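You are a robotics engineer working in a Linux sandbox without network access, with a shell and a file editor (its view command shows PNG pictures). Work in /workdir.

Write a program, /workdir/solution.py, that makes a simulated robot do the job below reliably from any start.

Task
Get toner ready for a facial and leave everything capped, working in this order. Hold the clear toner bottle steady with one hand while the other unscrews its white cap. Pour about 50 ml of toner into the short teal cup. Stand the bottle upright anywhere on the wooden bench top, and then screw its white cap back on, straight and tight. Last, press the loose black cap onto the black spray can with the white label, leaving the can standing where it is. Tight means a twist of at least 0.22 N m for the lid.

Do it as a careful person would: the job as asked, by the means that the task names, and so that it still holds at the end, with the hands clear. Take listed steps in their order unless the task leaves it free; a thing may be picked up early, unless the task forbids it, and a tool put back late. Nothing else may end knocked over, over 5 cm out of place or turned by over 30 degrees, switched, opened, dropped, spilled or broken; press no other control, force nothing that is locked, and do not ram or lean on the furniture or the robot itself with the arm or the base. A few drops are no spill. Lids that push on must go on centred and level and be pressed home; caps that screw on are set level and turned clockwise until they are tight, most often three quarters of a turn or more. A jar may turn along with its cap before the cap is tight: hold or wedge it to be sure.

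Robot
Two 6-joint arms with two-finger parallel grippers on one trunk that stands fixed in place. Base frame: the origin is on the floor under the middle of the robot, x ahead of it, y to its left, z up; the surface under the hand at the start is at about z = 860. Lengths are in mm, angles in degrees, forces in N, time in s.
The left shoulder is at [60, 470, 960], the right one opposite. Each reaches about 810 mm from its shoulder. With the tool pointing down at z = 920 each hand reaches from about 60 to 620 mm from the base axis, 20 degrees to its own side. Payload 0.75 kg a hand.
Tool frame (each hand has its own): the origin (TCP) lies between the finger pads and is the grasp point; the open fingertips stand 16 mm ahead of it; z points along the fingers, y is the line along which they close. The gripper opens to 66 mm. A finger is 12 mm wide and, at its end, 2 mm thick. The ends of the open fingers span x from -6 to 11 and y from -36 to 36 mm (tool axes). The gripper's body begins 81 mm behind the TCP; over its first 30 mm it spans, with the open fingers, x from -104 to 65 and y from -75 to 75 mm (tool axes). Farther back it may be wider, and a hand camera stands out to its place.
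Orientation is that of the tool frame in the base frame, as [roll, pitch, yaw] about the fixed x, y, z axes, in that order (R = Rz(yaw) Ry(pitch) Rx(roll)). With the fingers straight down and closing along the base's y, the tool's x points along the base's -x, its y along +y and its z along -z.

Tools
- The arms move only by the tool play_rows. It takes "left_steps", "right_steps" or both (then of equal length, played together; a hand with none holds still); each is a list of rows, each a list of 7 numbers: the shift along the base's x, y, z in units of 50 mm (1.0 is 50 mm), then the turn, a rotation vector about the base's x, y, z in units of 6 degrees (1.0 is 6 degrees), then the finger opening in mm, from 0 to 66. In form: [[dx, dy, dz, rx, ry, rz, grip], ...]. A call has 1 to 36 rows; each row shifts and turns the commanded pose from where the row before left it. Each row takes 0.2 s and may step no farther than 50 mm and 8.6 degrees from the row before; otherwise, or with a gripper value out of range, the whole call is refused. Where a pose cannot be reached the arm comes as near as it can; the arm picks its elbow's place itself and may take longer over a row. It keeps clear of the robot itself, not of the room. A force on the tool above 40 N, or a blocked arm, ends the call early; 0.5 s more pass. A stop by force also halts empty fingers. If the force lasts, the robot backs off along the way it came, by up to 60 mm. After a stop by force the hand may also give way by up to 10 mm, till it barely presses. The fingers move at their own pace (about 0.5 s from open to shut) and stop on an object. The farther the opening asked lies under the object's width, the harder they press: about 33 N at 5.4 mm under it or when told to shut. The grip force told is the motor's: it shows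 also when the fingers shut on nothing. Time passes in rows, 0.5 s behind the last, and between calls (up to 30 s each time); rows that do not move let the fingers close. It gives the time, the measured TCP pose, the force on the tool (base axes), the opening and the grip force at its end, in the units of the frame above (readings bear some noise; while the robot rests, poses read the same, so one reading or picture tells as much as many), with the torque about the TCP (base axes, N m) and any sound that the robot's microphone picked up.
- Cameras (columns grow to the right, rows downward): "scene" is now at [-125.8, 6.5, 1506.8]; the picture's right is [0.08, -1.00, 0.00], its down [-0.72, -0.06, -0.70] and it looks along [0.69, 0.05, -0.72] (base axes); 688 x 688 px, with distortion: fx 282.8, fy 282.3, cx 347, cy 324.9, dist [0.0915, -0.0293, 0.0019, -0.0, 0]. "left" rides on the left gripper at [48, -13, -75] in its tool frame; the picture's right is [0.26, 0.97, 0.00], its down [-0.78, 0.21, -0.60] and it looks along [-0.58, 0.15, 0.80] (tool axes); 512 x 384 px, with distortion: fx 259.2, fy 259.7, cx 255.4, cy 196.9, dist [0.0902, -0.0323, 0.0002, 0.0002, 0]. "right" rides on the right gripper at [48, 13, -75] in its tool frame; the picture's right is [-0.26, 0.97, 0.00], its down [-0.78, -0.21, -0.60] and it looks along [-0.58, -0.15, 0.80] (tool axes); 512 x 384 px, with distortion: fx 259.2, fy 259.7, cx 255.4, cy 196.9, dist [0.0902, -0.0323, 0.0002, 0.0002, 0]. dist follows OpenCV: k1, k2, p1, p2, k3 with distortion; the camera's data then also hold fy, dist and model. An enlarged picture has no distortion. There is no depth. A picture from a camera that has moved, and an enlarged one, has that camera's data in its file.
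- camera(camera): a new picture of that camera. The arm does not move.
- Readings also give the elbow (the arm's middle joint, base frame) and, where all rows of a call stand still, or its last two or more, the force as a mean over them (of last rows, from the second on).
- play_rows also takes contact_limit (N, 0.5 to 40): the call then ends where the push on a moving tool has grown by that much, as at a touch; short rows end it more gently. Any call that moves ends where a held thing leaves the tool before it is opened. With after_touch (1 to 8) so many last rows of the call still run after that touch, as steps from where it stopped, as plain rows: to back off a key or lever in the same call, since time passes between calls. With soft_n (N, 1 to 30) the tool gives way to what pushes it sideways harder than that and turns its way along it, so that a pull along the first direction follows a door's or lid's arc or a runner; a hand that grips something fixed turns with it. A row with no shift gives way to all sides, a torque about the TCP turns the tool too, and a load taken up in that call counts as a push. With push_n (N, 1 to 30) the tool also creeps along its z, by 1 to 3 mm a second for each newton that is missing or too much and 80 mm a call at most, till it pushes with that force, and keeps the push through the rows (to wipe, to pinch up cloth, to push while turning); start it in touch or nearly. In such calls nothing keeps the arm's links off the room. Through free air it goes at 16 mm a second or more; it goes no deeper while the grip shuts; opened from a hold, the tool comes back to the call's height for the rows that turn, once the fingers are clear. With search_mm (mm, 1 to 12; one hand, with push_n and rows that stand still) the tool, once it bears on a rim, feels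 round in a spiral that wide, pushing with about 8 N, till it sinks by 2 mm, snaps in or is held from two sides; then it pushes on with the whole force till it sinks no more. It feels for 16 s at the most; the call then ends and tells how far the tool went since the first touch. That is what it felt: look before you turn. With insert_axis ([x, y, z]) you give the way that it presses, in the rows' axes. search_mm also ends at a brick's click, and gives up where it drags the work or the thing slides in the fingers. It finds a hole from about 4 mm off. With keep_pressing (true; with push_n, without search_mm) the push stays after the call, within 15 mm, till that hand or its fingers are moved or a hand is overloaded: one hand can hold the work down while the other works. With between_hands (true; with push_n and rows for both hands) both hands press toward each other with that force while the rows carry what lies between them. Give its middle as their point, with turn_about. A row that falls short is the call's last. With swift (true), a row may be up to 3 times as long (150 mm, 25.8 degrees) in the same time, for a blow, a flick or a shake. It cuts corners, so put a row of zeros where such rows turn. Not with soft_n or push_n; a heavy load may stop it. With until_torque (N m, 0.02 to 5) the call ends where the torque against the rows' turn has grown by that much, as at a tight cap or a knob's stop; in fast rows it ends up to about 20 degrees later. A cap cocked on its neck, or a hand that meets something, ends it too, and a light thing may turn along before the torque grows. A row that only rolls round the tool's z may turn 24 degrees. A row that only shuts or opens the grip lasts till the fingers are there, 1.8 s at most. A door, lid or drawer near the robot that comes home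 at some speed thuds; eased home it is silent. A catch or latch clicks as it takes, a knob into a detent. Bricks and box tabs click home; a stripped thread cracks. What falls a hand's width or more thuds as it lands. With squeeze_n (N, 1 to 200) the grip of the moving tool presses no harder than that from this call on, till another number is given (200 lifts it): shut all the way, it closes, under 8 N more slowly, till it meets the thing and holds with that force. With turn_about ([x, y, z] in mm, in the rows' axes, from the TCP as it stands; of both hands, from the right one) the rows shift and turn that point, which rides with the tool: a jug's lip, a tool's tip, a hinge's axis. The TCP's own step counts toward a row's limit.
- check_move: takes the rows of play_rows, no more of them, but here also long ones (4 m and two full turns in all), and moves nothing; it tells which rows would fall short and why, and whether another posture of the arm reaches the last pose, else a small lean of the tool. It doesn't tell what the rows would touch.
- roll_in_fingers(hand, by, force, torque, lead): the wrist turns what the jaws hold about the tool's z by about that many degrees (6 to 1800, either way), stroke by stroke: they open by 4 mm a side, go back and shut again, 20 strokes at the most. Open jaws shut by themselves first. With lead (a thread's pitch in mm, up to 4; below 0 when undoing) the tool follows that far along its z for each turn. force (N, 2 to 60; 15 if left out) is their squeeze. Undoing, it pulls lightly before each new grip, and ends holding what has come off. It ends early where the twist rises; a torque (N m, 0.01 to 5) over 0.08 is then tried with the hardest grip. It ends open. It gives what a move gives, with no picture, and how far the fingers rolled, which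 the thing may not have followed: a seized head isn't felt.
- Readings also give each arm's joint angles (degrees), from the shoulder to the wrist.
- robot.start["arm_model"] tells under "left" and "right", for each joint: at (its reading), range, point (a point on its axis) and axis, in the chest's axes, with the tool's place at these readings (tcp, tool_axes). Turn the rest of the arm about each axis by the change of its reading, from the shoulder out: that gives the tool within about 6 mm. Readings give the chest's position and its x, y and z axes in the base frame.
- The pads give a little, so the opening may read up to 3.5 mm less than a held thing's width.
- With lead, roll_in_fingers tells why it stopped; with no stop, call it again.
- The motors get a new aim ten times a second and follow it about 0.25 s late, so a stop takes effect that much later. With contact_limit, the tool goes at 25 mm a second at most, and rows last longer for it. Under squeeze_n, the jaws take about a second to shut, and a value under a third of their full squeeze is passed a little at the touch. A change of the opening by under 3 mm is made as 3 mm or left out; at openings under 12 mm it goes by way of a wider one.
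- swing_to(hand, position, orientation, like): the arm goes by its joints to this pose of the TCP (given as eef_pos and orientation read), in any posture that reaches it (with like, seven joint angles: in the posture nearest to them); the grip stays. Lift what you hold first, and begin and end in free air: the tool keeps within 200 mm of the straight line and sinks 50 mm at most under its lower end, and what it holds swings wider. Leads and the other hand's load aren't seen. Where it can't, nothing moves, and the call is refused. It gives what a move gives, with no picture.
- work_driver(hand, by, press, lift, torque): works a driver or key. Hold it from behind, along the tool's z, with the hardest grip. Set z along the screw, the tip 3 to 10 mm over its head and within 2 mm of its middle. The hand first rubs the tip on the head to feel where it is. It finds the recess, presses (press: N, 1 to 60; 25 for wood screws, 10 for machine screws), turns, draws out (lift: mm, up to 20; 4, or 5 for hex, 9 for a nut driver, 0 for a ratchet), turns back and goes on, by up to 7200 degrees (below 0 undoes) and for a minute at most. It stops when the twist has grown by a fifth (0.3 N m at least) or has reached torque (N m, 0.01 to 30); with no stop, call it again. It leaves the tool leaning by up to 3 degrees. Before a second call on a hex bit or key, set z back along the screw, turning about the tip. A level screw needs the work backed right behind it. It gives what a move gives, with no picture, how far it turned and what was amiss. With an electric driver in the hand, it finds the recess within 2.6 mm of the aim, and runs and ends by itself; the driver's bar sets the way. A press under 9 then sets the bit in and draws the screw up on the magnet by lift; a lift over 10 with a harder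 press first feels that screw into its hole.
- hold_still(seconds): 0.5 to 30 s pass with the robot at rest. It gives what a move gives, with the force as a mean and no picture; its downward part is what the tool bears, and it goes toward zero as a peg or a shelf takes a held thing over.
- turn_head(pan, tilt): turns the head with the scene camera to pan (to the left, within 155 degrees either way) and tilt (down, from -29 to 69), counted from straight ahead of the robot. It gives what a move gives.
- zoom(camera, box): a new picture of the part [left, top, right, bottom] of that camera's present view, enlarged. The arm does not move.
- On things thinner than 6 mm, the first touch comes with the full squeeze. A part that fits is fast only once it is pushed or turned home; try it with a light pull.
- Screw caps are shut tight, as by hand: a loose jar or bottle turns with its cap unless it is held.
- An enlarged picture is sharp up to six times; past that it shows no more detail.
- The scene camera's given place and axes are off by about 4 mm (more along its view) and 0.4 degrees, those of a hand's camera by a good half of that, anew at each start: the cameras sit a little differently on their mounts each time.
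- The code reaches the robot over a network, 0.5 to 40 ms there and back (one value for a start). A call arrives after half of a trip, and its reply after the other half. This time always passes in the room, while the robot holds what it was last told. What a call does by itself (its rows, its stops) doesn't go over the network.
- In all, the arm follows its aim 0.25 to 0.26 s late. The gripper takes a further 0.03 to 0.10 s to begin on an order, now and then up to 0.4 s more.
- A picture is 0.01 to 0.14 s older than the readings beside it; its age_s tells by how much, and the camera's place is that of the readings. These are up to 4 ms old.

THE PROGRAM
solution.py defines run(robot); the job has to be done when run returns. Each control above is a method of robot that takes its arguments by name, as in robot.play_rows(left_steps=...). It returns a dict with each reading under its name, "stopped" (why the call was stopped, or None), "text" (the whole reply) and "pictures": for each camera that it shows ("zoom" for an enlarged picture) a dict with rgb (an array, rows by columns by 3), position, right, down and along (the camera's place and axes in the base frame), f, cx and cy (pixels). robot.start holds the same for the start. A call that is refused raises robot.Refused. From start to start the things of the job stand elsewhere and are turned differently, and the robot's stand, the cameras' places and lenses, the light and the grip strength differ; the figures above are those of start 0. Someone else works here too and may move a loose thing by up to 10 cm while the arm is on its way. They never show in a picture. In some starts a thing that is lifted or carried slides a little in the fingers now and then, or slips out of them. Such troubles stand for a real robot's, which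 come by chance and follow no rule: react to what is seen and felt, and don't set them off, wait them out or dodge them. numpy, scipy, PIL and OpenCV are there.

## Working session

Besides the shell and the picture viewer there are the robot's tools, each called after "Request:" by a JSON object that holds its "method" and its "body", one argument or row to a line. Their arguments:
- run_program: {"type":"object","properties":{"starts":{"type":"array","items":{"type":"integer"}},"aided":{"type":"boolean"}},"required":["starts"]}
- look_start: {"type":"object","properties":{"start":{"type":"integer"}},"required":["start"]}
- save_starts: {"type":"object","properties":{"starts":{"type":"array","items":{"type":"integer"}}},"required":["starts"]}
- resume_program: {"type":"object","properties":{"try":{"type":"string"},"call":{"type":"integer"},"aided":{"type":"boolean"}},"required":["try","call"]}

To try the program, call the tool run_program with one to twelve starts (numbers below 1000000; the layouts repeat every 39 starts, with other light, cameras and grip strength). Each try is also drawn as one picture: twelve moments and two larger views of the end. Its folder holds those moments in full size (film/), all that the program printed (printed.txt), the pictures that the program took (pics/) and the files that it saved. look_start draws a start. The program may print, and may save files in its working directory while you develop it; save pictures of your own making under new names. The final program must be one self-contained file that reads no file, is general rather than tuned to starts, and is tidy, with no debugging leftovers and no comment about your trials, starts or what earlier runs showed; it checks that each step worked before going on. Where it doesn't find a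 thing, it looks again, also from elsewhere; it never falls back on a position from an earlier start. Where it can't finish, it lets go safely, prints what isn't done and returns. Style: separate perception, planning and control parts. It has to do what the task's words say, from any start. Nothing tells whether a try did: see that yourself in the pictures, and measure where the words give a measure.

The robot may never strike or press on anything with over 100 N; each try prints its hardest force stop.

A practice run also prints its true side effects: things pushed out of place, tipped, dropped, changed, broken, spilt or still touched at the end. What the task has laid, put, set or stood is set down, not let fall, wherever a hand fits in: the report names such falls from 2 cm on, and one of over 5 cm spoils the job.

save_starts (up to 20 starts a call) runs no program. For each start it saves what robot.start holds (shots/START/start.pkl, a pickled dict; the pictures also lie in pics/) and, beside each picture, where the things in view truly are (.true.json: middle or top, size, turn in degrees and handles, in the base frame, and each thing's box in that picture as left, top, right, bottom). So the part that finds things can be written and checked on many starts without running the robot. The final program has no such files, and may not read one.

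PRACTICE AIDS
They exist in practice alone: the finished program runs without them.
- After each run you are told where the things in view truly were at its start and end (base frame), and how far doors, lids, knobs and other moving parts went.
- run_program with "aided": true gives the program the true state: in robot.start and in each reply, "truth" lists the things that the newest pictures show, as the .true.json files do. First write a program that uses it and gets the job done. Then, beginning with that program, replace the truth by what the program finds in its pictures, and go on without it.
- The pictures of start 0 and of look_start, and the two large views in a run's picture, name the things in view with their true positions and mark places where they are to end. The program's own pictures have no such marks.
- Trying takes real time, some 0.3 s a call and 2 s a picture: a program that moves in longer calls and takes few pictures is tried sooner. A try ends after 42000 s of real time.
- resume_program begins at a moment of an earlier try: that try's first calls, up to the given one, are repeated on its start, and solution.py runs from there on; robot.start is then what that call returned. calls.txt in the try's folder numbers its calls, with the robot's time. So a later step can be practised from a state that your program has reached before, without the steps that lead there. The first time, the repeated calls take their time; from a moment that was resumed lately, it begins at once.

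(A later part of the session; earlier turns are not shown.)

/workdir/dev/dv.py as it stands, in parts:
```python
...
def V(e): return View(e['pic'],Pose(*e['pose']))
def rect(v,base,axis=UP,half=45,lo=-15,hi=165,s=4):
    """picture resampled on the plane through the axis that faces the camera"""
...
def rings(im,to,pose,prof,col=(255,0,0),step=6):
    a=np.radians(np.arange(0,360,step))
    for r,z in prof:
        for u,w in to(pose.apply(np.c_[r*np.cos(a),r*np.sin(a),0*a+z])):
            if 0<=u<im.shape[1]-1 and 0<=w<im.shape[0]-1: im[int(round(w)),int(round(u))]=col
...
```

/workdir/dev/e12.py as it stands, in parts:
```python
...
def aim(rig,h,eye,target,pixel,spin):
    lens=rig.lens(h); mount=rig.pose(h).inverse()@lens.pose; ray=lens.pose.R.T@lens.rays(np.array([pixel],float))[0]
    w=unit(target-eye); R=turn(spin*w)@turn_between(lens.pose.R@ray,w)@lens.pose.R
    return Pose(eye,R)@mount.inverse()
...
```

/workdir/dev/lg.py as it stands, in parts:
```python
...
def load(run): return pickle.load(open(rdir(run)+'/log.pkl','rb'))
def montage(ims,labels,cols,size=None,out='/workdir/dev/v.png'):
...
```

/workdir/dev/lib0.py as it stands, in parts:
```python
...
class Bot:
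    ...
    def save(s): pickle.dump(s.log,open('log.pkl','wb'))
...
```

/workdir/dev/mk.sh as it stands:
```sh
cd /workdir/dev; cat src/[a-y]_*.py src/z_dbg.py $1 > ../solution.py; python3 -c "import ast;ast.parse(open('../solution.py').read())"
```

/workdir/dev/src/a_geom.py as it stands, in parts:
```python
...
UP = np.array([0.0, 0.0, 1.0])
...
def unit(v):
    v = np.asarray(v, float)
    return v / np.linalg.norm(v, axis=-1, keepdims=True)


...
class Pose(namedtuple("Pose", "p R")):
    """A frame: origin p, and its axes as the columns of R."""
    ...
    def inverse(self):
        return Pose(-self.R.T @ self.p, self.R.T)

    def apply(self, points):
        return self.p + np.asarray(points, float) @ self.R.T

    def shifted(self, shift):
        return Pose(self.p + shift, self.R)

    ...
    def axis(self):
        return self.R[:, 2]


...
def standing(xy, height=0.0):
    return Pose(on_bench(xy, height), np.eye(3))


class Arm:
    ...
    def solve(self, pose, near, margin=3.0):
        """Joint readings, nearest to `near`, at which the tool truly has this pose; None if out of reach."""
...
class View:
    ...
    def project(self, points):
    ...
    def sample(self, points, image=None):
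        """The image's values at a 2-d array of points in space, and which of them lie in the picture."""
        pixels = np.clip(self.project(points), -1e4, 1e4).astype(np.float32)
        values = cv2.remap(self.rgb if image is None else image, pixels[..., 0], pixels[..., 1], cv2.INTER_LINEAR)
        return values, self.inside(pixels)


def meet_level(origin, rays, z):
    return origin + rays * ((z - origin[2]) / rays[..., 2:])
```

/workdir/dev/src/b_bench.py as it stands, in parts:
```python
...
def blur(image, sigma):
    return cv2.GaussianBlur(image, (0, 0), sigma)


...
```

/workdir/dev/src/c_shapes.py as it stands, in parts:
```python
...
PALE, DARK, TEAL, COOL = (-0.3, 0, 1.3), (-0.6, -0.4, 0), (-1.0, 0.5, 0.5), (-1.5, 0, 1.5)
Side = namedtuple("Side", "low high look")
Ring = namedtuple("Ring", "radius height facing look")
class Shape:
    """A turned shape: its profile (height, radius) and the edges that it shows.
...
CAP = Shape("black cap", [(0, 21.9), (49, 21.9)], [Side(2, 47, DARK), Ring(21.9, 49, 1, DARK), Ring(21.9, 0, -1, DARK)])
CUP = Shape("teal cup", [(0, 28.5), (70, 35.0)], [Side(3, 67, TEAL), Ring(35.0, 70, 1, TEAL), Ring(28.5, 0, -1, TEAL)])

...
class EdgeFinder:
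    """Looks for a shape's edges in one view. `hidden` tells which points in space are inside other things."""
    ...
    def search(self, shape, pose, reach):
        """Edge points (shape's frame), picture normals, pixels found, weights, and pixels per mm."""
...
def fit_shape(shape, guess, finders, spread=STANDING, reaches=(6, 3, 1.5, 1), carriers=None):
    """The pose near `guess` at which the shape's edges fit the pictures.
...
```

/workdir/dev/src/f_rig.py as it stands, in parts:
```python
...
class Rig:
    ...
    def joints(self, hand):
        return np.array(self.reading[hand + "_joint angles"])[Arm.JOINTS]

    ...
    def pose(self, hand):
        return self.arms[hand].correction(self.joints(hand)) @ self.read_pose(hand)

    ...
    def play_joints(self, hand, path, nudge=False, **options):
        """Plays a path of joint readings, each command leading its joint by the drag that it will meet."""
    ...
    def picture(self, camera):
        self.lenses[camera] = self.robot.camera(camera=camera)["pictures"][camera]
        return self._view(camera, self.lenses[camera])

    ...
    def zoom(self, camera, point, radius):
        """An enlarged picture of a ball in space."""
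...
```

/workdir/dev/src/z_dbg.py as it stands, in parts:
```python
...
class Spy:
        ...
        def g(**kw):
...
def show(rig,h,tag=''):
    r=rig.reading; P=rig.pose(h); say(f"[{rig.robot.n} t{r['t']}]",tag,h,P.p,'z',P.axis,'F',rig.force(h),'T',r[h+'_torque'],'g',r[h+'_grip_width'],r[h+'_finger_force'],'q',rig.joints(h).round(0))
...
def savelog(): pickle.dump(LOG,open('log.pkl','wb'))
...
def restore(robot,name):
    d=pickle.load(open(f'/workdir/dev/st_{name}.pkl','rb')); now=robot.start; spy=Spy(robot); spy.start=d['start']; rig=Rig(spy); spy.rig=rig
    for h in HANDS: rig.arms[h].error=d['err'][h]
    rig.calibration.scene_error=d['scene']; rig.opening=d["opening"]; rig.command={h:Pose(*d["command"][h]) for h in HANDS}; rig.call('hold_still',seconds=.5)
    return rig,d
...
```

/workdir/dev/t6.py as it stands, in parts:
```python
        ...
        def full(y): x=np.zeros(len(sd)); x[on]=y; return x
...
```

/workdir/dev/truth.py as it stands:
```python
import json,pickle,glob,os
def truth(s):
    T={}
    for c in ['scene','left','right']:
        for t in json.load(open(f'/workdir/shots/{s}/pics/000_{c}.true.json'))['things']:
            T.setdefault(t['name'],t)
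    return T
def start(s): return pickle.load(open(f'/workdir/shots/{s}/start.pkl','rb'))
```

View /workdir/dev/v.png

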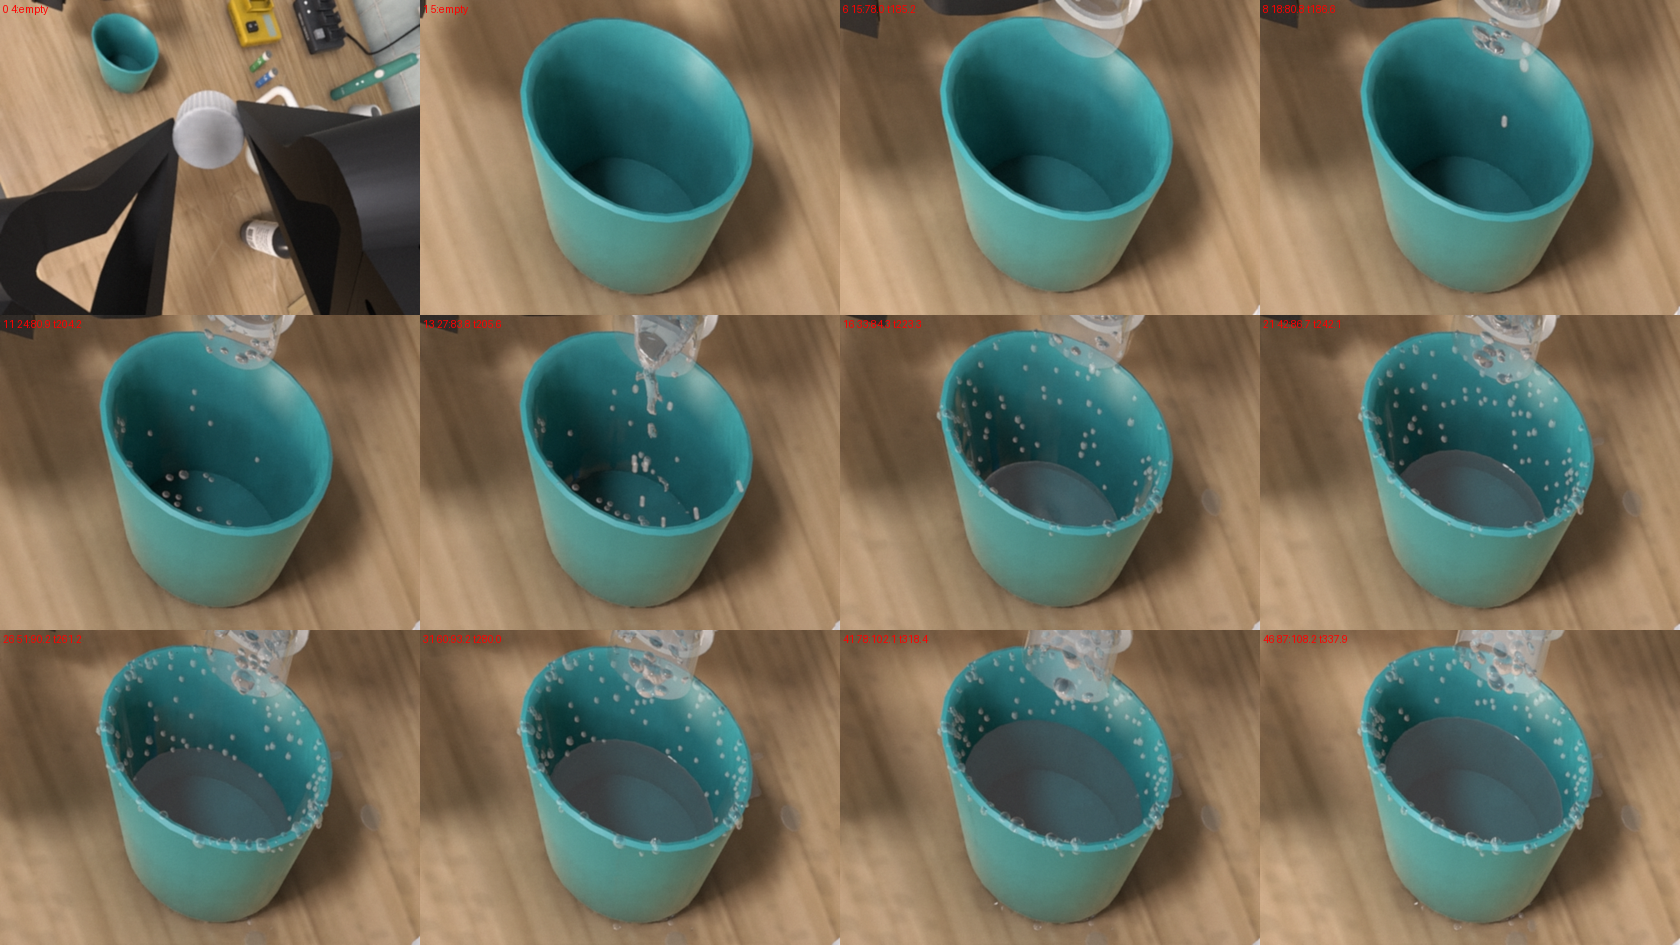

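```bash
cd /workdir/dev; cat > t16.py <<'E'
from dv import *
L=load(17); d=pickle.load(open('st_tilt0.pkl','rb')); C=Pose(*d['C'])
v=V(L[1]); s=V(L[2])
f=fit_shape(CUP,C,[EdgeFinder(v)],spread=(10,10,5,1,1)); print(f.pose.p,f.pose.axis,f.support); Cv=f.pose
f=fit_shape(CUP,C,[EdgeFinder(s)]); print(f.pose.p,f.support); Cs=f.pose
def ringscore(v,P,r,h,img,far=True,inner=True):
    eye=P.inverse().apply(v.pose.p); b=np.arctan2(eye[1],eye[0])+np.pi
    a=b+np.radians(np.linspace(-110,110,111)); pts=np.c_[r*np.cos(a),r*np.sin(a),0*a+h]
    top=meet_level(eye,pts-eye,70); ok=np.hypot(top[:,0],top[:,1])<31
    if ok.sum()<15: return 0
    out=np.c_[np.cos(a),np.sin(a),0*a+1]*.35
    A=v.sample(P.apply(pts-out)[None],img)[0][0]; B=v.sample(P.apply(pts+out)[None],img)[0][0]
    return np.clip((A-B)[ok],-.1,.1).sum()
def best(v,P,img,rs,hs):
    S=np.array([[ringscore(v,P,r,h,img) for h in hs] for r in rs]); i,j=np.unravel_index(S.argmax(),S.shape); return rs[i],hs[j],S.max().round(2)
lg=lambda v:np.log(blur(v.rgb.astype(np.float32),1)+8)
print('floor',best(v,Cv,lg(v)[...,1].copy(),np.arange(22,32,.2),np.arange(-2,12,.2)))
for i in (16,21,26,31,36,41,46):
    v=V(L[i]); l=lg(v); s=V(L[i+1]); ls=lg(s)
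    print(L[i]['tag'],best(v,Cv,l[...,0]-l[...,1],np.arange(24,34,.2),np.arange(2,50,.2)),best(s,Cs,ls[...,0]-ls[...,1],np.arange(24,34,.2),np.arange(2,50,.2)))
v=V(L[1]); im=v.rgb.copy(); im=cv2.resize(im,None,fx=2.5,fy=2.5,interpolation=cv2.INTER_CUBIC)
rings(im,lambda P:(v.project(P)+.5)*2.5-.5,Cv,[(35,70),(32.5,70),(28.5,0),(26.5,3)],step=3); Image.fromarray(im).save('v.png')
E
python3 t16.py
```

```text
[414.48 286.91 866.51] [ 0.01 -0.01  1.  ] 0.7394829039549946
[415.44 291.59 860.  ] 0.9904913490798872
floor (np.float64(22.2), np.float64(11.799999999999997), np.float32(3.34))
33:84.3 t223.3 (np.float64(25.599999999999994), np.float64(14.00000000000001), np.float32(6.88)) (np.float64(28.999999999999982), np.float64(39.60000000000004), np.float64(1.38))
42:86.7 t242.1 (np.float64(26.59999999999999), np.float64(20.80000000000002), np.float32(7.45)) (np.float64(24.0), np.float64(23.000000000000018), np.float64(3.7))
51:90.2 t261.2 (np.float64(27.399999999999988), np.float64(29.200000000000024), np.float32(7.21)) (np.float64(24.0), np.float64(32.60000000000002), np.float64(5.22))
60:93.2 t280.0 (np.float64(28.199999999999985), np.float64(33.20000000000003), np.float32(7.7)) (np.float64(24.799999999999997), np.float64(37.20000000000003), np.float64(5.83))
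69:97.2 t299.2 (np.float64(28.599999999999984), np.float64(40.60000000000004), np.float32(8.82)) (np.float64(26.39999999999999), np.float64(43.000000000000036), np.float64(7.2))
78:102.1 t318.4 (np.float64(28.999999999999982), np.float64(42.000000000000036), np.float32(8.69)) (np.float64(27.399999999999988), np.float64(45.20000000000004), np.float64(7.32))
87:108.2 t337.9 (np.float64(28.999999999999982), np.float64(44.80000000000004), np.float32(9.03)) (np.float64(27.999999999999986), np.float64(46.00000000000004), np.float64(7.49))
```

View /workdir/dev/v.png

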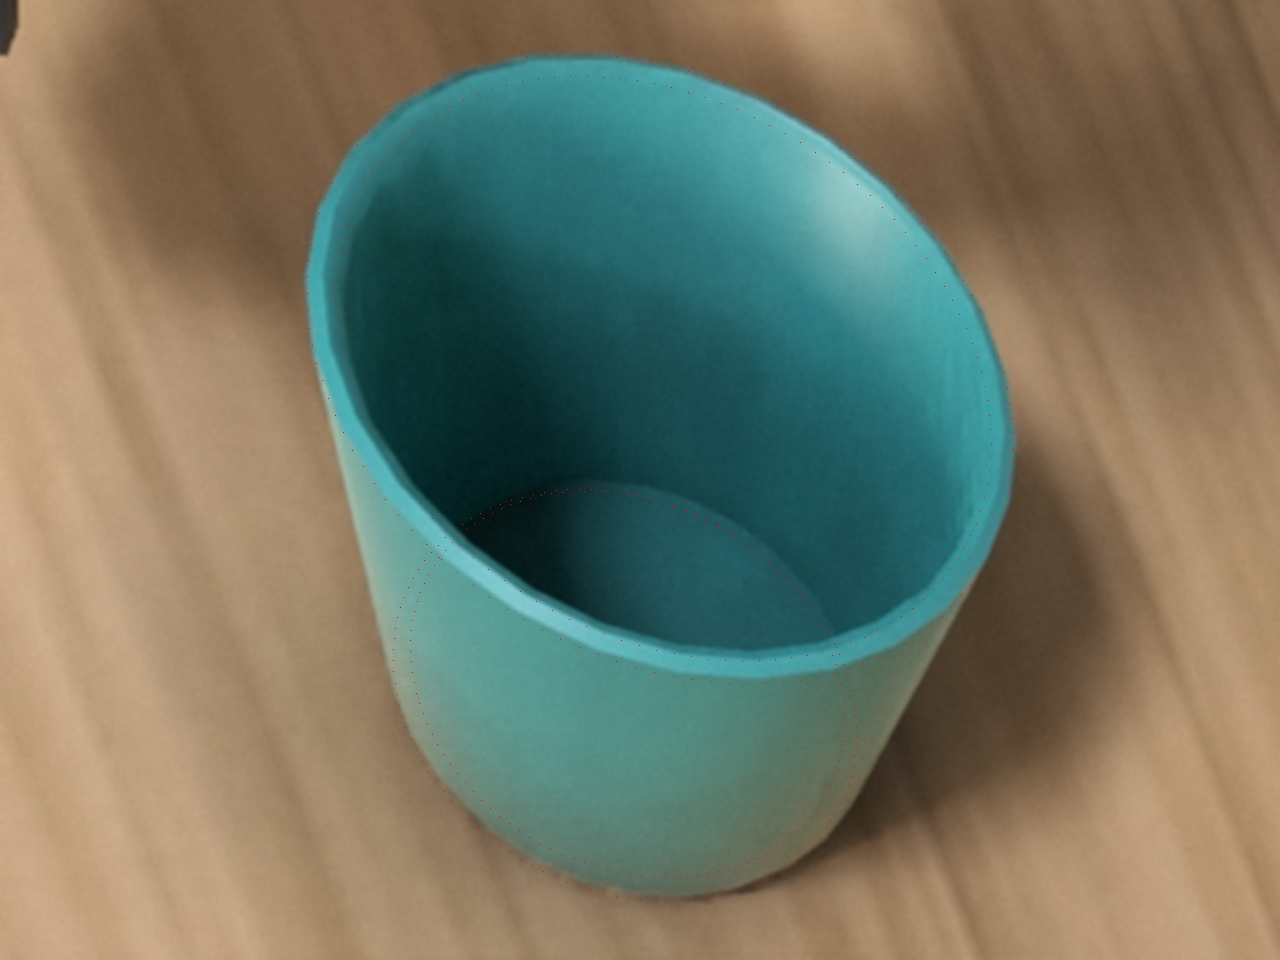

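```bash
cd /workdir/dev; cat > t17.py <<'E'
from dv import *
from truth import truth
T=truth(0); print({k:T[k]['size'] for k in ('mixing cup','toner bottle','lid','deodorant can','deodorant can cap')})
print({tuple(truth(s)['mixing cup']['size']) for s in range(39)},{tuple(truth(s)['toner bottle']['size']) for s in range(39)})
L=load(17); d=pickle.load(open('st_tilt0.pkl','rb')); C=Pose(*d['C'])
vs=[V(L[1]),V(L[2])]
for v in vs:
  P=C
  x=np.array([0,0,35,28.5,70.])
  for it in range(4):
    sh=lambda x:Shape('c',[(0,x[3]),(x[4],x[2])],[Side(3,67,TEAL),Ring(x[2],x[4],1,TEAL),Ring(x[3],0,-1,TEAL)])
    pts,n,found,w,sc=EdgeFinder(v).search(sh(x),C.shifted([x[0],x[1],0]),[4,2,1.5,1][it])
    t=pts[:,2]/x[4]; rad=unit(pts*[1,1,0])
    def res(y):
        P=rad*(y[3]+(y[2]-y[3])*t)[:,None]+UP*(t*y[4])[:,None]+C.p+[y[0],y[1],0]
        return np.r_[((v.project(P)-found)*n).sum(1)/sc*w,(y[4]-70)*3]
    r=least_squares(res,x,loss='soft_l1',f_scale=.2); x=r.x
  print(x,np.abs(r.fun).mean())
E
python3 t17.py
```

```text
{'mixing cup': [72.0, 68.0, 70.0], 'toner bottle': [50.0, 50.0, 138.0], 'lid': [30.0, 30.0, 18.0], 'deodorant can': [44.0, 44.0, 122.0], 'deodorant can cap': [44.0, 44.0, 49.0]}
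{(72.0, 68.0, 70.0)} {(50.0, 50.0, 138.0)}
[ 2.58  0.99 36.39 30.98 66.75] 0.18101659365168563
[ 0.91  0.24 35.63 29.47 69.  ] 0.19250707046162965
```

```bash
cd /workdir/dev; sed -n '/^def aim/,/^def run/p' e12.py | sed '$d' > aimlib.py; cat aimlib.py > e13.py; cat >> e13.py <<'E'
def run(robot):
    rig,d=restore(robot,'cal0'); T=d['T']; L=rig.arms['left']; C=standing((415.4,291.5))
    try:
        u=unit((L.shoulder-C.p)*[1,1,0]); w=np.cross(UP,u)
        for off in (0*u,70*u,70*w,-70*w,-60*u):
            eye=C.p+[0,0,235]+off; opts=[]
            for spin in range(-180,180,15):
                P=aim(rig,'left',eye,C.p+[0,0,40],(275,75),spin); q=L.solve(P,rig.joints('left'))
                if q is not None and q[4]>20 and P.p[2]>990 and P.axis[2]<-.5: opts.append((np.abs(q-rig.joints('left')).sum(),q))
            if not opts: continue
            q=min(opts,key=lambda o:o[0])[1]; rig.play_joints('left',list(np.linspace(rig.joints('left'),q,20)[1:])); show(rig,'left'); TAG[0]='cup'; rig.picture('left'); rig.zoom('left',C.p+[0,0,45],58)
    finally: savelog()
E
sh mk.sh e13.py
```

```text
(no output)
```

Request:
{"method": "resume_program", "body": {
  "try": "014_start0",
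  "call": 55,
  "aided": true
}}

```text
start 0: the program ran to its end; ended at 99 s after 16 calls; force stops 0; side effects: none; picture: runs/018_start0/film.png
truly, at the start (base frame, mm): toner bottle middle [351.0, 89.0, 929.0], turned -66.0 degrees; mixing cup middle [410.0, 291.0, 895.0], turned -123.0 degrees; care bench top top [660.0, 70.0, 860.0], turned -90.0 degrees; deodorant can middle [512.0, -11.0, 921.0], turned 147.0 degrees; lid middle [351.0, 89.0, 992.0], turned -66.0 degrees; deodorant can cap middle [380.0, -200.0, 884.0], turned -90.0 degrees; measuring jug middle [596.0, 123.0, 920.0], turned -80.0 degrees; rinsing beaker middle [610.0, -20.0, 910.0], turned -90.0 degrees; battery middle [650.0, 169.0, 885.0], turned -90.0 degrees; battery middle [650.0, 201.0, 885.0], turned -90.0 degrees; wax spatula middle [600.0, -165.0, 861.0], turned -94.0 degrees; battery middle [650.0, 233.0, 885.0], turned -90.0 degrees; battery middle [650.0, 265.0, 885.0], turned -90.0 degrees
truly, at the end (base frame, mm): toner bottle middle [351.0, 89.0, 929.0], turned -66.0 degrees; mixing cup middle [410.0, 291.0, 895.0], turned -123.0 degrees; deodorant can middle [512.0, -11.0, 921.0], turned 147.0 degrees; battery middle [650.0, 265.0, 885.0], turned -90.0 degrees; lid middle [351.0, 89.0, 992.0], turned -66.0 degrees; battery middle [650.0, 233.0, 885.0], turned -90.0 degrees; measuring jug middle [596.0, 123.0, 920.0], turned -80.0 degrees; battery middle [650.0, 169.0, 885.0], turned -90.0 degrees; battery tester middle [690.0, 350.0, 876.0], turned -90.0 degrees; comb middle [582.0, 590.0, 862.0], turned -95.0 degrees; rinsing beaker middle [610.0, -20.0, 910.0], turned -90.0 degrees; toothbrush middle [670.0, 582.0, 868.0], turned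 -87.0 degrees; battery charger switch middle [842.0, 300.0, 886.0], turned to -7.0 degrees (shut -7.0, open 7.0); toothbrush middle [730.0, 592.0, 868.0], turned -87.0 degrees; electric toothbrush middle [860.0, 165.0, 971.0], turned -90.0 degrees; battery charger middle [880.0, 330.0, 877.0], turned -90.0 degrees
truly, parts that move: battery tester switch turns from -7 (shut) to 7 (open) degrees: -7 at the start, -7 to -7 on the way, -7 at the end; right bench top drawer slides from 0 (shut) to 343 (open) mm: 0 at the start, 0 to 0 on the way, 0 at the end; wax warmer dial turns from 0 (shut) to 180 (open) degrees: 0 at the start, 0 to 0 on the way, 0 at the end; electric toothbrush button slides from 0 (shut) to 3 (open) mm: -0 at the start, -0 to -0 on the way, -0 at the end; battery charger switch turns from -7 (shut) to 7 (open) degrees: -7 at the start, -7 to -7 on the way, -7 at the end; battery tester bay spring contact slides from 0 (shut) to 3 (open) mm: -0 at the start, -0 to -0 on the way, -0 at the end
```

```bash
cd /workdir/dev; cat ../runs/018*/dbg.txt; python3 lg.py 18; python3 lg.py 18 3 512 0 1 3 5 7 9
```

```text
[2 t81.1]  left [ 433.58  266.97 1015.22] z [-0.19  0.1  -0.98] F [-15.1   8.   -3.8] T [0.14, 0.34, 0.09] g 66.0 0.1 q [ 31.  22.  69.  -4. 102. -33.]
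[5 t85.5]  left [ 393.42  286.62 1028.93] z [ 0.11 -0.05 -0.99] F [13.8 -7.8  3.9] T [0.11, 0.35, 0.06] g 66.0 0.0 q [ 31.   0.  97.  -5.  78. -32.]
[8 t90.0]  left [ 408.67  226.08 1012.68] z [-0.03  0.42 -0.91] F [-11.9  14.4  -5.2] T [-0.3, -0.15, -0.12] g 66.0 0.1 q [ 45.  26.  67. -22. 107. -30.]
[11 t94.4]  left [ 460.21  312.67 1022.37] z [-0.36 -0.25 -0.9 ] F [-7.2  1.6 -3.3] T [0.11, -0.1, 0.04] g 66.0 0.0 q [ 15.  26.  65.  15. 107. -30.]
[14 t98.8]  left [ 466.69  300.16 1017.03] z [-0.3  -0.08 -0.95] F [-18.4   6.4  -6.6] T [-0.21, -0.22, 0.0] g 66.0 0.0 q [ 20.  28.  61.   6. 107.  65.]
0:left:3:cup 1:left_zoom:4:cup 2:left:6:cup 3:left_zoom:7:cup 4:left:9:cup 5:left_zoom:10:cup 6:left:12:cup 7:left_zoom:13:cup 8:left:15:cup 9:left_zoom:16:cup
```

View /workdir/dev/v.png

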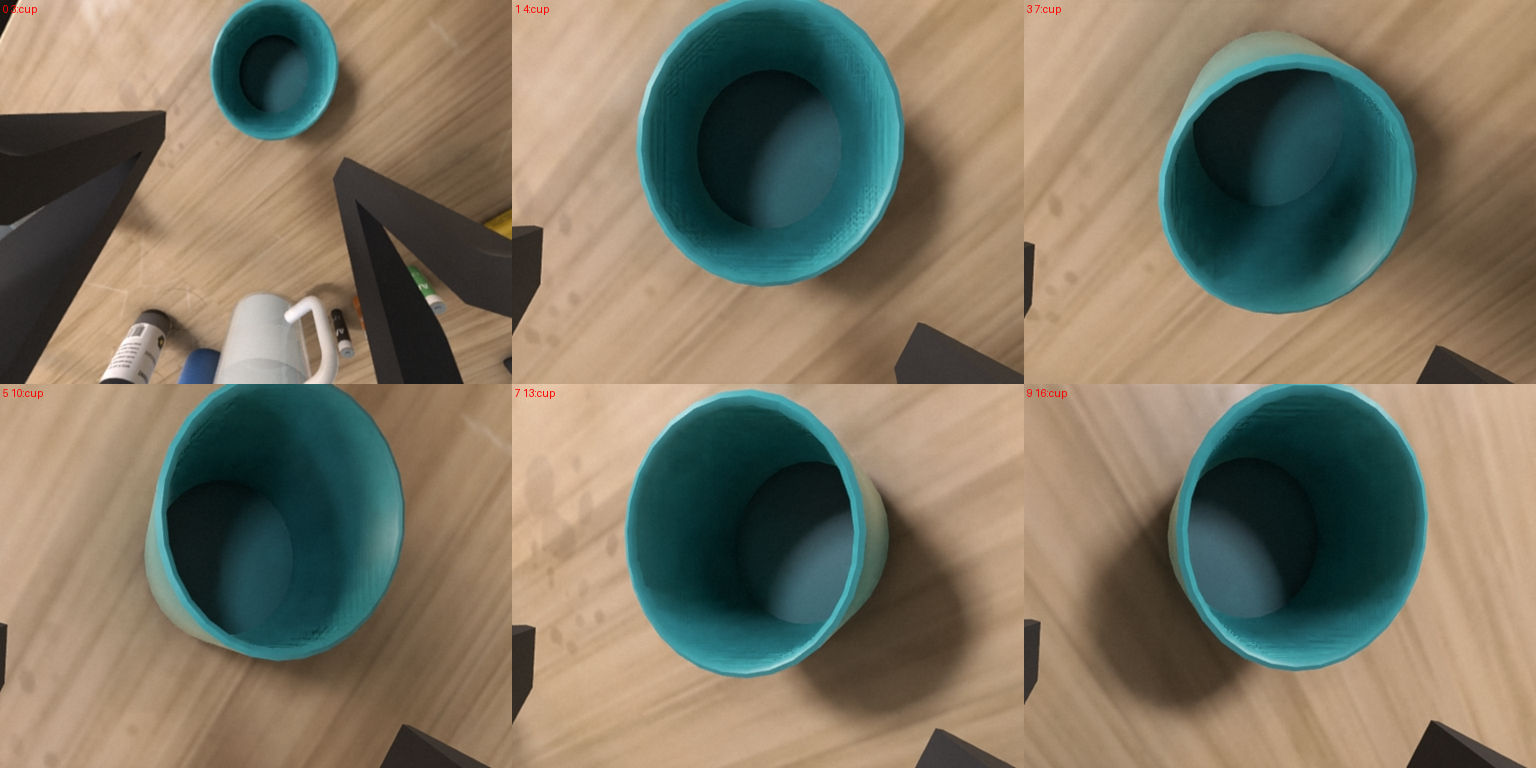

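```bash
cd /workdir/dev; cat > t18.py <<'E'
from dv import *
L=load(18); C=np.array([415.4,291.5,860])
def circ(v,z,r0,img,sign,reach=2.5,vis=None):
    c=C[:2].copy(); r=r0
    for reach in (reach,1.2):
        a=np.radians(np.arange(0,360,3)); d=np.c_[np.cos(a),np.sin(a)]; o=np.arange(-reach-.4,reach+.41,.1)
        P=np.concatenate([c+d[:,None]*(r+o)[None,:,None],np.full((len(a),len(o),1),860.+z)],-1)
        s,ok=v.sample(P,img); g=sign*(s[:,:-8]-s[:,8:]); k=g.argmax(1); w=g.max(1); rr=r+o[4:-4][k]; good=ok.all(1)&(w>.4*np.median(w[ok.all(1)]))
        if vis: 
            top=meet_level(v.pose.p,P[:,-1]-v.pose.p,930); good&=np.hypot(*(top[:,:2]-vis).T)<31
        pts=c+d*rr[:,None]; f=least_squares(lambda x:np.hypot(*(pts[good]-x[:2]).T)-x[2],[*c,r],loss='soft_l1',f_scale=.2); c,r=f.x[:2],f.x[2]
    return f.x,good.sum(),np.abs(f.fun).mean().round(2)
for i in (1,3,5,7,9):
    v=V(L[i]); l=np.log(blur(v.rgb.astype(np.float32),1)+8); teal=l[...,1]-l[...,0]
    rim=circ(v,70,35.5,teal,1); print(i,(v.pose.p-C),'rim',*rim)
    for z in (3,): print('    floor',z,*circ(v,z,26.5,l[...,2].copy(),-1,vis=list(rim[0][:2])),*circ(v,z,26.5,teal,-1,vis=list(rim[0][:2])))
v=V(L[1]); x,y=np.meshgrid(np.arange(-45,45,.125),np.arange(45,-45,-.125)); ims=[]
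for i,z in((1,70),(7,70),(1,3)):
    im=V(L[i]).sample(np.stack([x+C[0],y+C[1],0*x+860+z],-1))[0]; im=(255*(im/255.)**.6).astype(np.uint8)
    im[360,::8]=(255,0,0); im[::8,360]=(255,0,0); im[356:365,40::80]=(255,0,0); im[40::80,356:365]=(255,0,0); ims.append(im)
montage(ims,['a','b','c'],3,600)
E
python3 t18.py
```

```text
1 [  0.29  -0.14 235.55] rim [415.88 291.02  35.88] 103 0.22
    floor 3 [415.73 291.01  27.3 ] 70 0.06 [416.15 291.16  27.15] 120 0.27
3 [-62.04  31.83 235.65] rim [415.2  291.55  35.73] 120 0.12
    floor 3 [417.26 291.07  27.67] 60 0.42 [416.24 291.2   27.06] 69 0.21
5 [-31.58 -62.24 235.4 ] rim [415.85 291.29  35.89] 99 0.09
    floor 3 [417.32 292.2   28.1 ] 59 0.29 [416.3  292.14  27.27] 68 0.16
7 [ 31.95  63.12 236.79] rim [415.94 290.86  35.89] 114 0.16
    floor 3 [416.23 289.35  28.14] 64 0.26 [415.78 289.96  27.29] 64 0.19
9 [ 52.93 -25.92 236.25] rim [416.01 291.46  35.9 ] 105 0.18
    floor 3 [415.36 291.67  27.37] 59 0.1 [415.58 291.99  27.27] 76 0.21
```

View /workdir/dev/v.png

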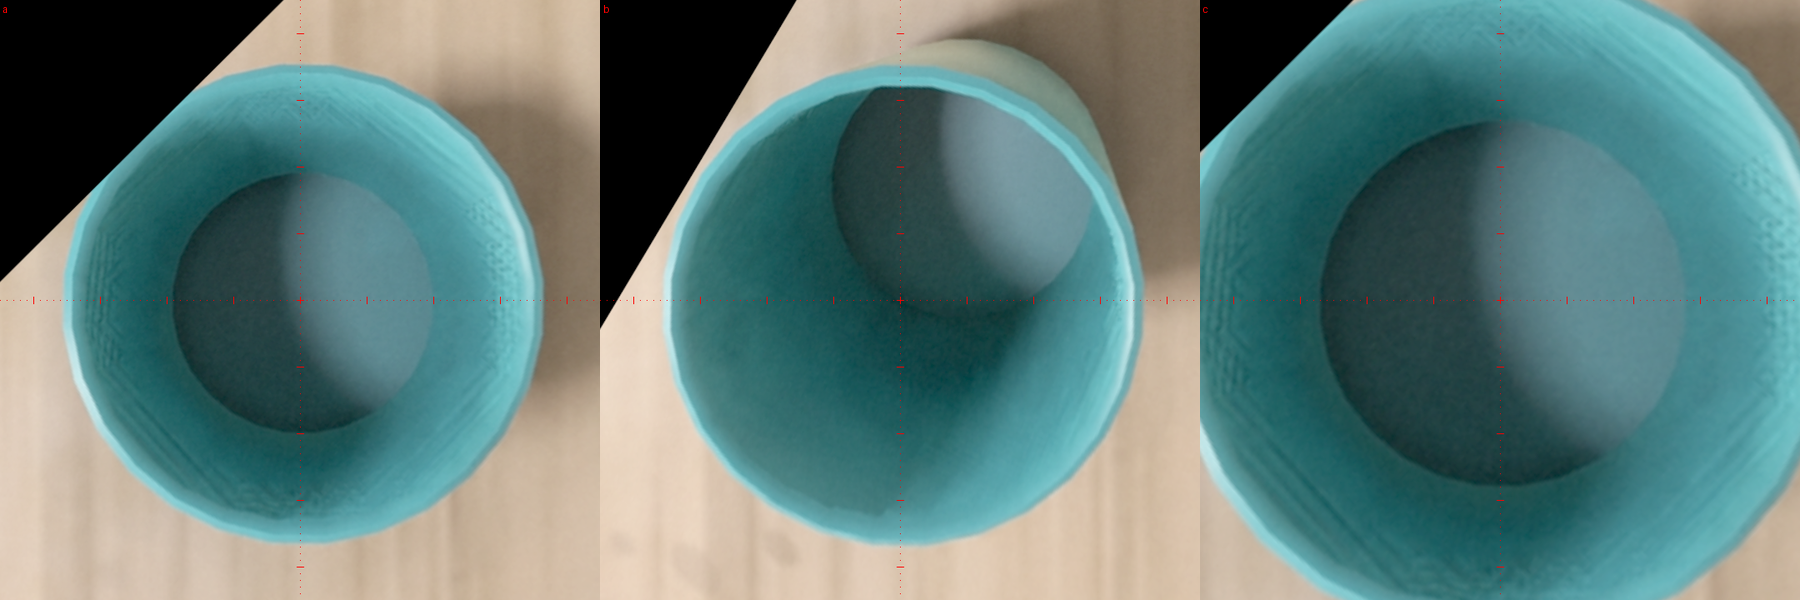

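```bash
cd /workdir/dev; python3 - <<'E'
s=open('src/c_shapes.py').read()
s=s.replace('''CUP = Shape("teal cup", [(0, 28.5), (70, 35.0)], [Side(3, 67, TEAL), Ring(35.0, 70, 1, TEAL), Ring(28.5, 0, -1, TEAL)])''','''CUP = Shape("teal cup", [(0, 29.4), (69.3, 35.8)], [Side(3, 67, TEAL), Ring(35.8, 69.3, 1, TEAL), Ring(29.4, 0, -1, TEAL)])''')
open('src/c_shapes.py','w').write(s)
E
cat > t19.py <<'E'
from dv import *
L=load(17); d=pickle.load(open('st_tilt0.pkl','rb')); C=Pose(*d['C']); held=Pose(*d['held'])
def rin(h): return 27+.095*(h-4.5)
def vol(h): d=h-4.5; r=rin(h); return np.pi*d*(27**2+27*r+r*r)/3000
def level(v,P):
    l=np.log(blur(v.rgb.astype(np.float32),1)+8); img=l[...,0]-l[...,1]
    eye=P.inverse().apply(v.pose.p); b=np.arctan2(eye[1],eye[0])+np.pi
    h,a=np.meshgrid(np.arange(0,62,.1),b+np.radians(np.linspace(-50,50,51)),indexing='ij'); pts=np.stack([rin(h)*np.cos(a),rin(h)*np.sin(a),h],-1)
    top=meet_level(eye,pts-eye,70); ok=np.hypot(top[...,0],top[...,1])<32
    s=v.sample(P.apply(pts),img)[0]; g=s[:-14]-s[14:]; ok=ok[:-14]
    m=np.array([np.median(x[o]) if o.sum()>10 else 0 for x,o in zip(g,ok)]); k=m.argmax(); return h[k+7,0],m[k],m
f=fit_shape(CUP,C,[EdgeFinder(V(L[1]))],spread=(10,10,5,1,1)); print(f.pose.p,f.pose.axis,f.support); Cv=f.pose
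f=fit_shape(CUP,C,[EdgeFinder(V(L[2]))]); print(f.pose.p,f.support); Cs=f.pose
for e in L[1:]:
    h,c,m=level(V(e),Cs if 'scene' in e['cam'] else Cv); print(e['cam'][:5],e['tag'],'h %.1f c %.2f vol %.1f'%(h,c,vol(h)))
# bottle model
z=np.arange(1.5,138,.5); r=np.interp(z,[0,3,88,95,104,113,118,138],[21,24.2,24.2,22.8,18.7,13.7,11.5,11]); 
def keep(th):
    t=np.radians(th); x0=np.clip(((138-z)*np.cos(t)-11*np.sin(t))/np.sin(t)/r,-1,1) if th<=90 else None
    if th>90:
        sill=np.max(z*np.cos(t)-r*np.sin(t)-1e3*(z<100)); x0=np.clip((sill-z*np.cos(t))/np.sin(t)/r,-1,1)
    return (r*r*(np.pi/2+np.arcsin(x0)+x0*np.sqrt(1-x0**2))).sum()*.5/1000
print([(t,round(keep(t))) for t in (60,65,70,72,74,76,78,81,84,87,90,93,97,102,108)])
E
python3 t19.py
```

```text
[416.27 290.02 862.11] [ 0.   -0.01  1.  ] 0.8699967237588989
[416.07 291.54 860.  ] 0.9995652798811595
right 5:empty h 3.9 c 0.12 vol -1.4
scene 6:empty h 34.6 c 0.01 vol 76.5
right 9:77.9 t167.5 h 3.6 c 0.12 vol -2.1
right 11:78.0 t170.1 h 3.4 c 0.13 vol -2.5
right 13:78.1 t174.6 h 3.5 c 0.12 vol -2.3
right 15:78.0 t185.2 h 3.0 c 0.12 vol -3.4
scene 16:78 h 20.8 c 0.01 vol 39.5
right 18:80.8 t186.6 h 3.1 c 0.12 vol -3.2
right 20:80.8 t189.1 h 2.9 c 0.12 vol -3.6
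right 22:80.8 t193.7 h 3.7 c 0.11 vol -1.8
right 24:80.9 t204.2 h 3.6 c 0.12 vol -2.1
scene 25:81 h 18.0 c 0.02 vol 32.4
right 27:83.8 t205.6 h 9.3 c 0.12 vol 11.2
right 29:83.9 t208.2 h 6.2 c 0.24 vol 3.9
right 31:84.0 t212.7 h 9.1 c 0.31 vol 10.7
right 33:84.3 t223.3 h 9.5 c 0.30 vol 11.7
scene 34:84 h 12.1 c 0.05 vol 17.9
right 36:86.8 t224.5 h 10.9 c 0.35 vol 15.0
right 38:86.9 t227.0 h 13.0 c 0.31 vol 20.1
right 40:86.8 t231.6 h 16.4 c 0.41 vol 28.4
right 42:86.7 t242.1 h 16.4 c 0.47 vol 28.4
scene 43:87 h 17.2 c 0.43 vol 30.4
right 45:89.9 t243.5 h 17.2 c 0.43 vol 30.4
right 47:90.1 t246.1 h 22.3 c 0.39 vol 43.4
right 49:90.1 t250.6 h 23.5 c 0.40 vol 46.5
right 51:90.2 t261.2 h 25.6 c 0.34 vol 52.0
scene 52:90 h 25.7 c 0.37 vol 52.3
right 54:93.1 t262.4 h 25.6 c 0.34 vol 52.0
right 56:93.1 t264.9 h 28.6 c 0.37 vol 60.0
right 58:93.2 t269.5 h 29.6 c 0.38 vol 62.7
right 60:93.2 t280.0 h 30.0 c 0.46 vol 63.8
scene 61:93 h 30.7 c 0.38 vol 65.7
right 63:96.9 t281.5 h 30.7 c 0.41 vol 65.7
right 65:97.1 t284.1 h 34.9 c 0.38 vol 77.3
right 67:97.1 t288.6 h 35.7 c 0.38 vol 79.6
right 69:97.2 t299.2 h 36.8 c 0.46 vol 82.7
scene 70:97 h 37.6 c 0.36 vol 85.0
right 72:101.8 t300.8 h 36.7 c 0.42 vol 82.4
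right 74:102.1 t303.3 h 38.6 c 0.41 vol 87.8
right 76:102.1 t307.9 h 39.2 c 0.40 vol 89.6
right 78:102.1 t318.4 h 39.8 c 0.39 vol 91.3
scene 79:102 h 40.5 c 0.33 vol 93.3
right 81:108.0 t320.3 h 40.0 c 0.38 vol 91.9
right 83:108.0 t322.8 h 40.8 c 0.41 vol 94.2
right 85:108.1 t327.4 h 40.7 c 0.38 vol 93.9
right 87:108.2 t337.9 h 41.2 c 0.42 vol 95.4
scene 88:108 h 41.9 c 0.34 vol 97.4
[(60, 189), (65, 181), (70, 169), (72, 162), (74, 154), (76, 142), (78, 129), (81, 107), (84, 84), (87, 62), (90, 41), (93, 25), (97, 11), (102, 4), (108, 2)]
```

```bash
cd /workdir/dev; cat > t20.py <<'E'
from dv import *
L=load(15); d=pickle.load(open('st_off0.pkl','rb')); held=Pose(*d['held'])
ims=[]
for i in (9,8,4,5):
    e=L[i]; v=V(e); B=Pose(*e['tool']['left'])@held; B=B.shifted([-1.2,-.5,0]); print(B.p,B.axis)
    im,to=rect(v,B.p,B.axis,half=28,lo=95,hi=175,s=8)
    rings(im,to,B,[(14.8,119.5),(14.8,122),(11.8,138)],step=5); ims.append(im)
montage(ims,'abcd',4)
E
python3 t20.py
```

```text
[326.73 -73.36 860.01] [-0.    0.01  1.  ]
[326.73 -73.36 860.01] [-0.    0.01  1.  ]
[326.67 -73.26 860.  ] [0.   0.01 1.  ]
[326.67 -73.26 860.  ] [0.   0.01 1.  ]
```

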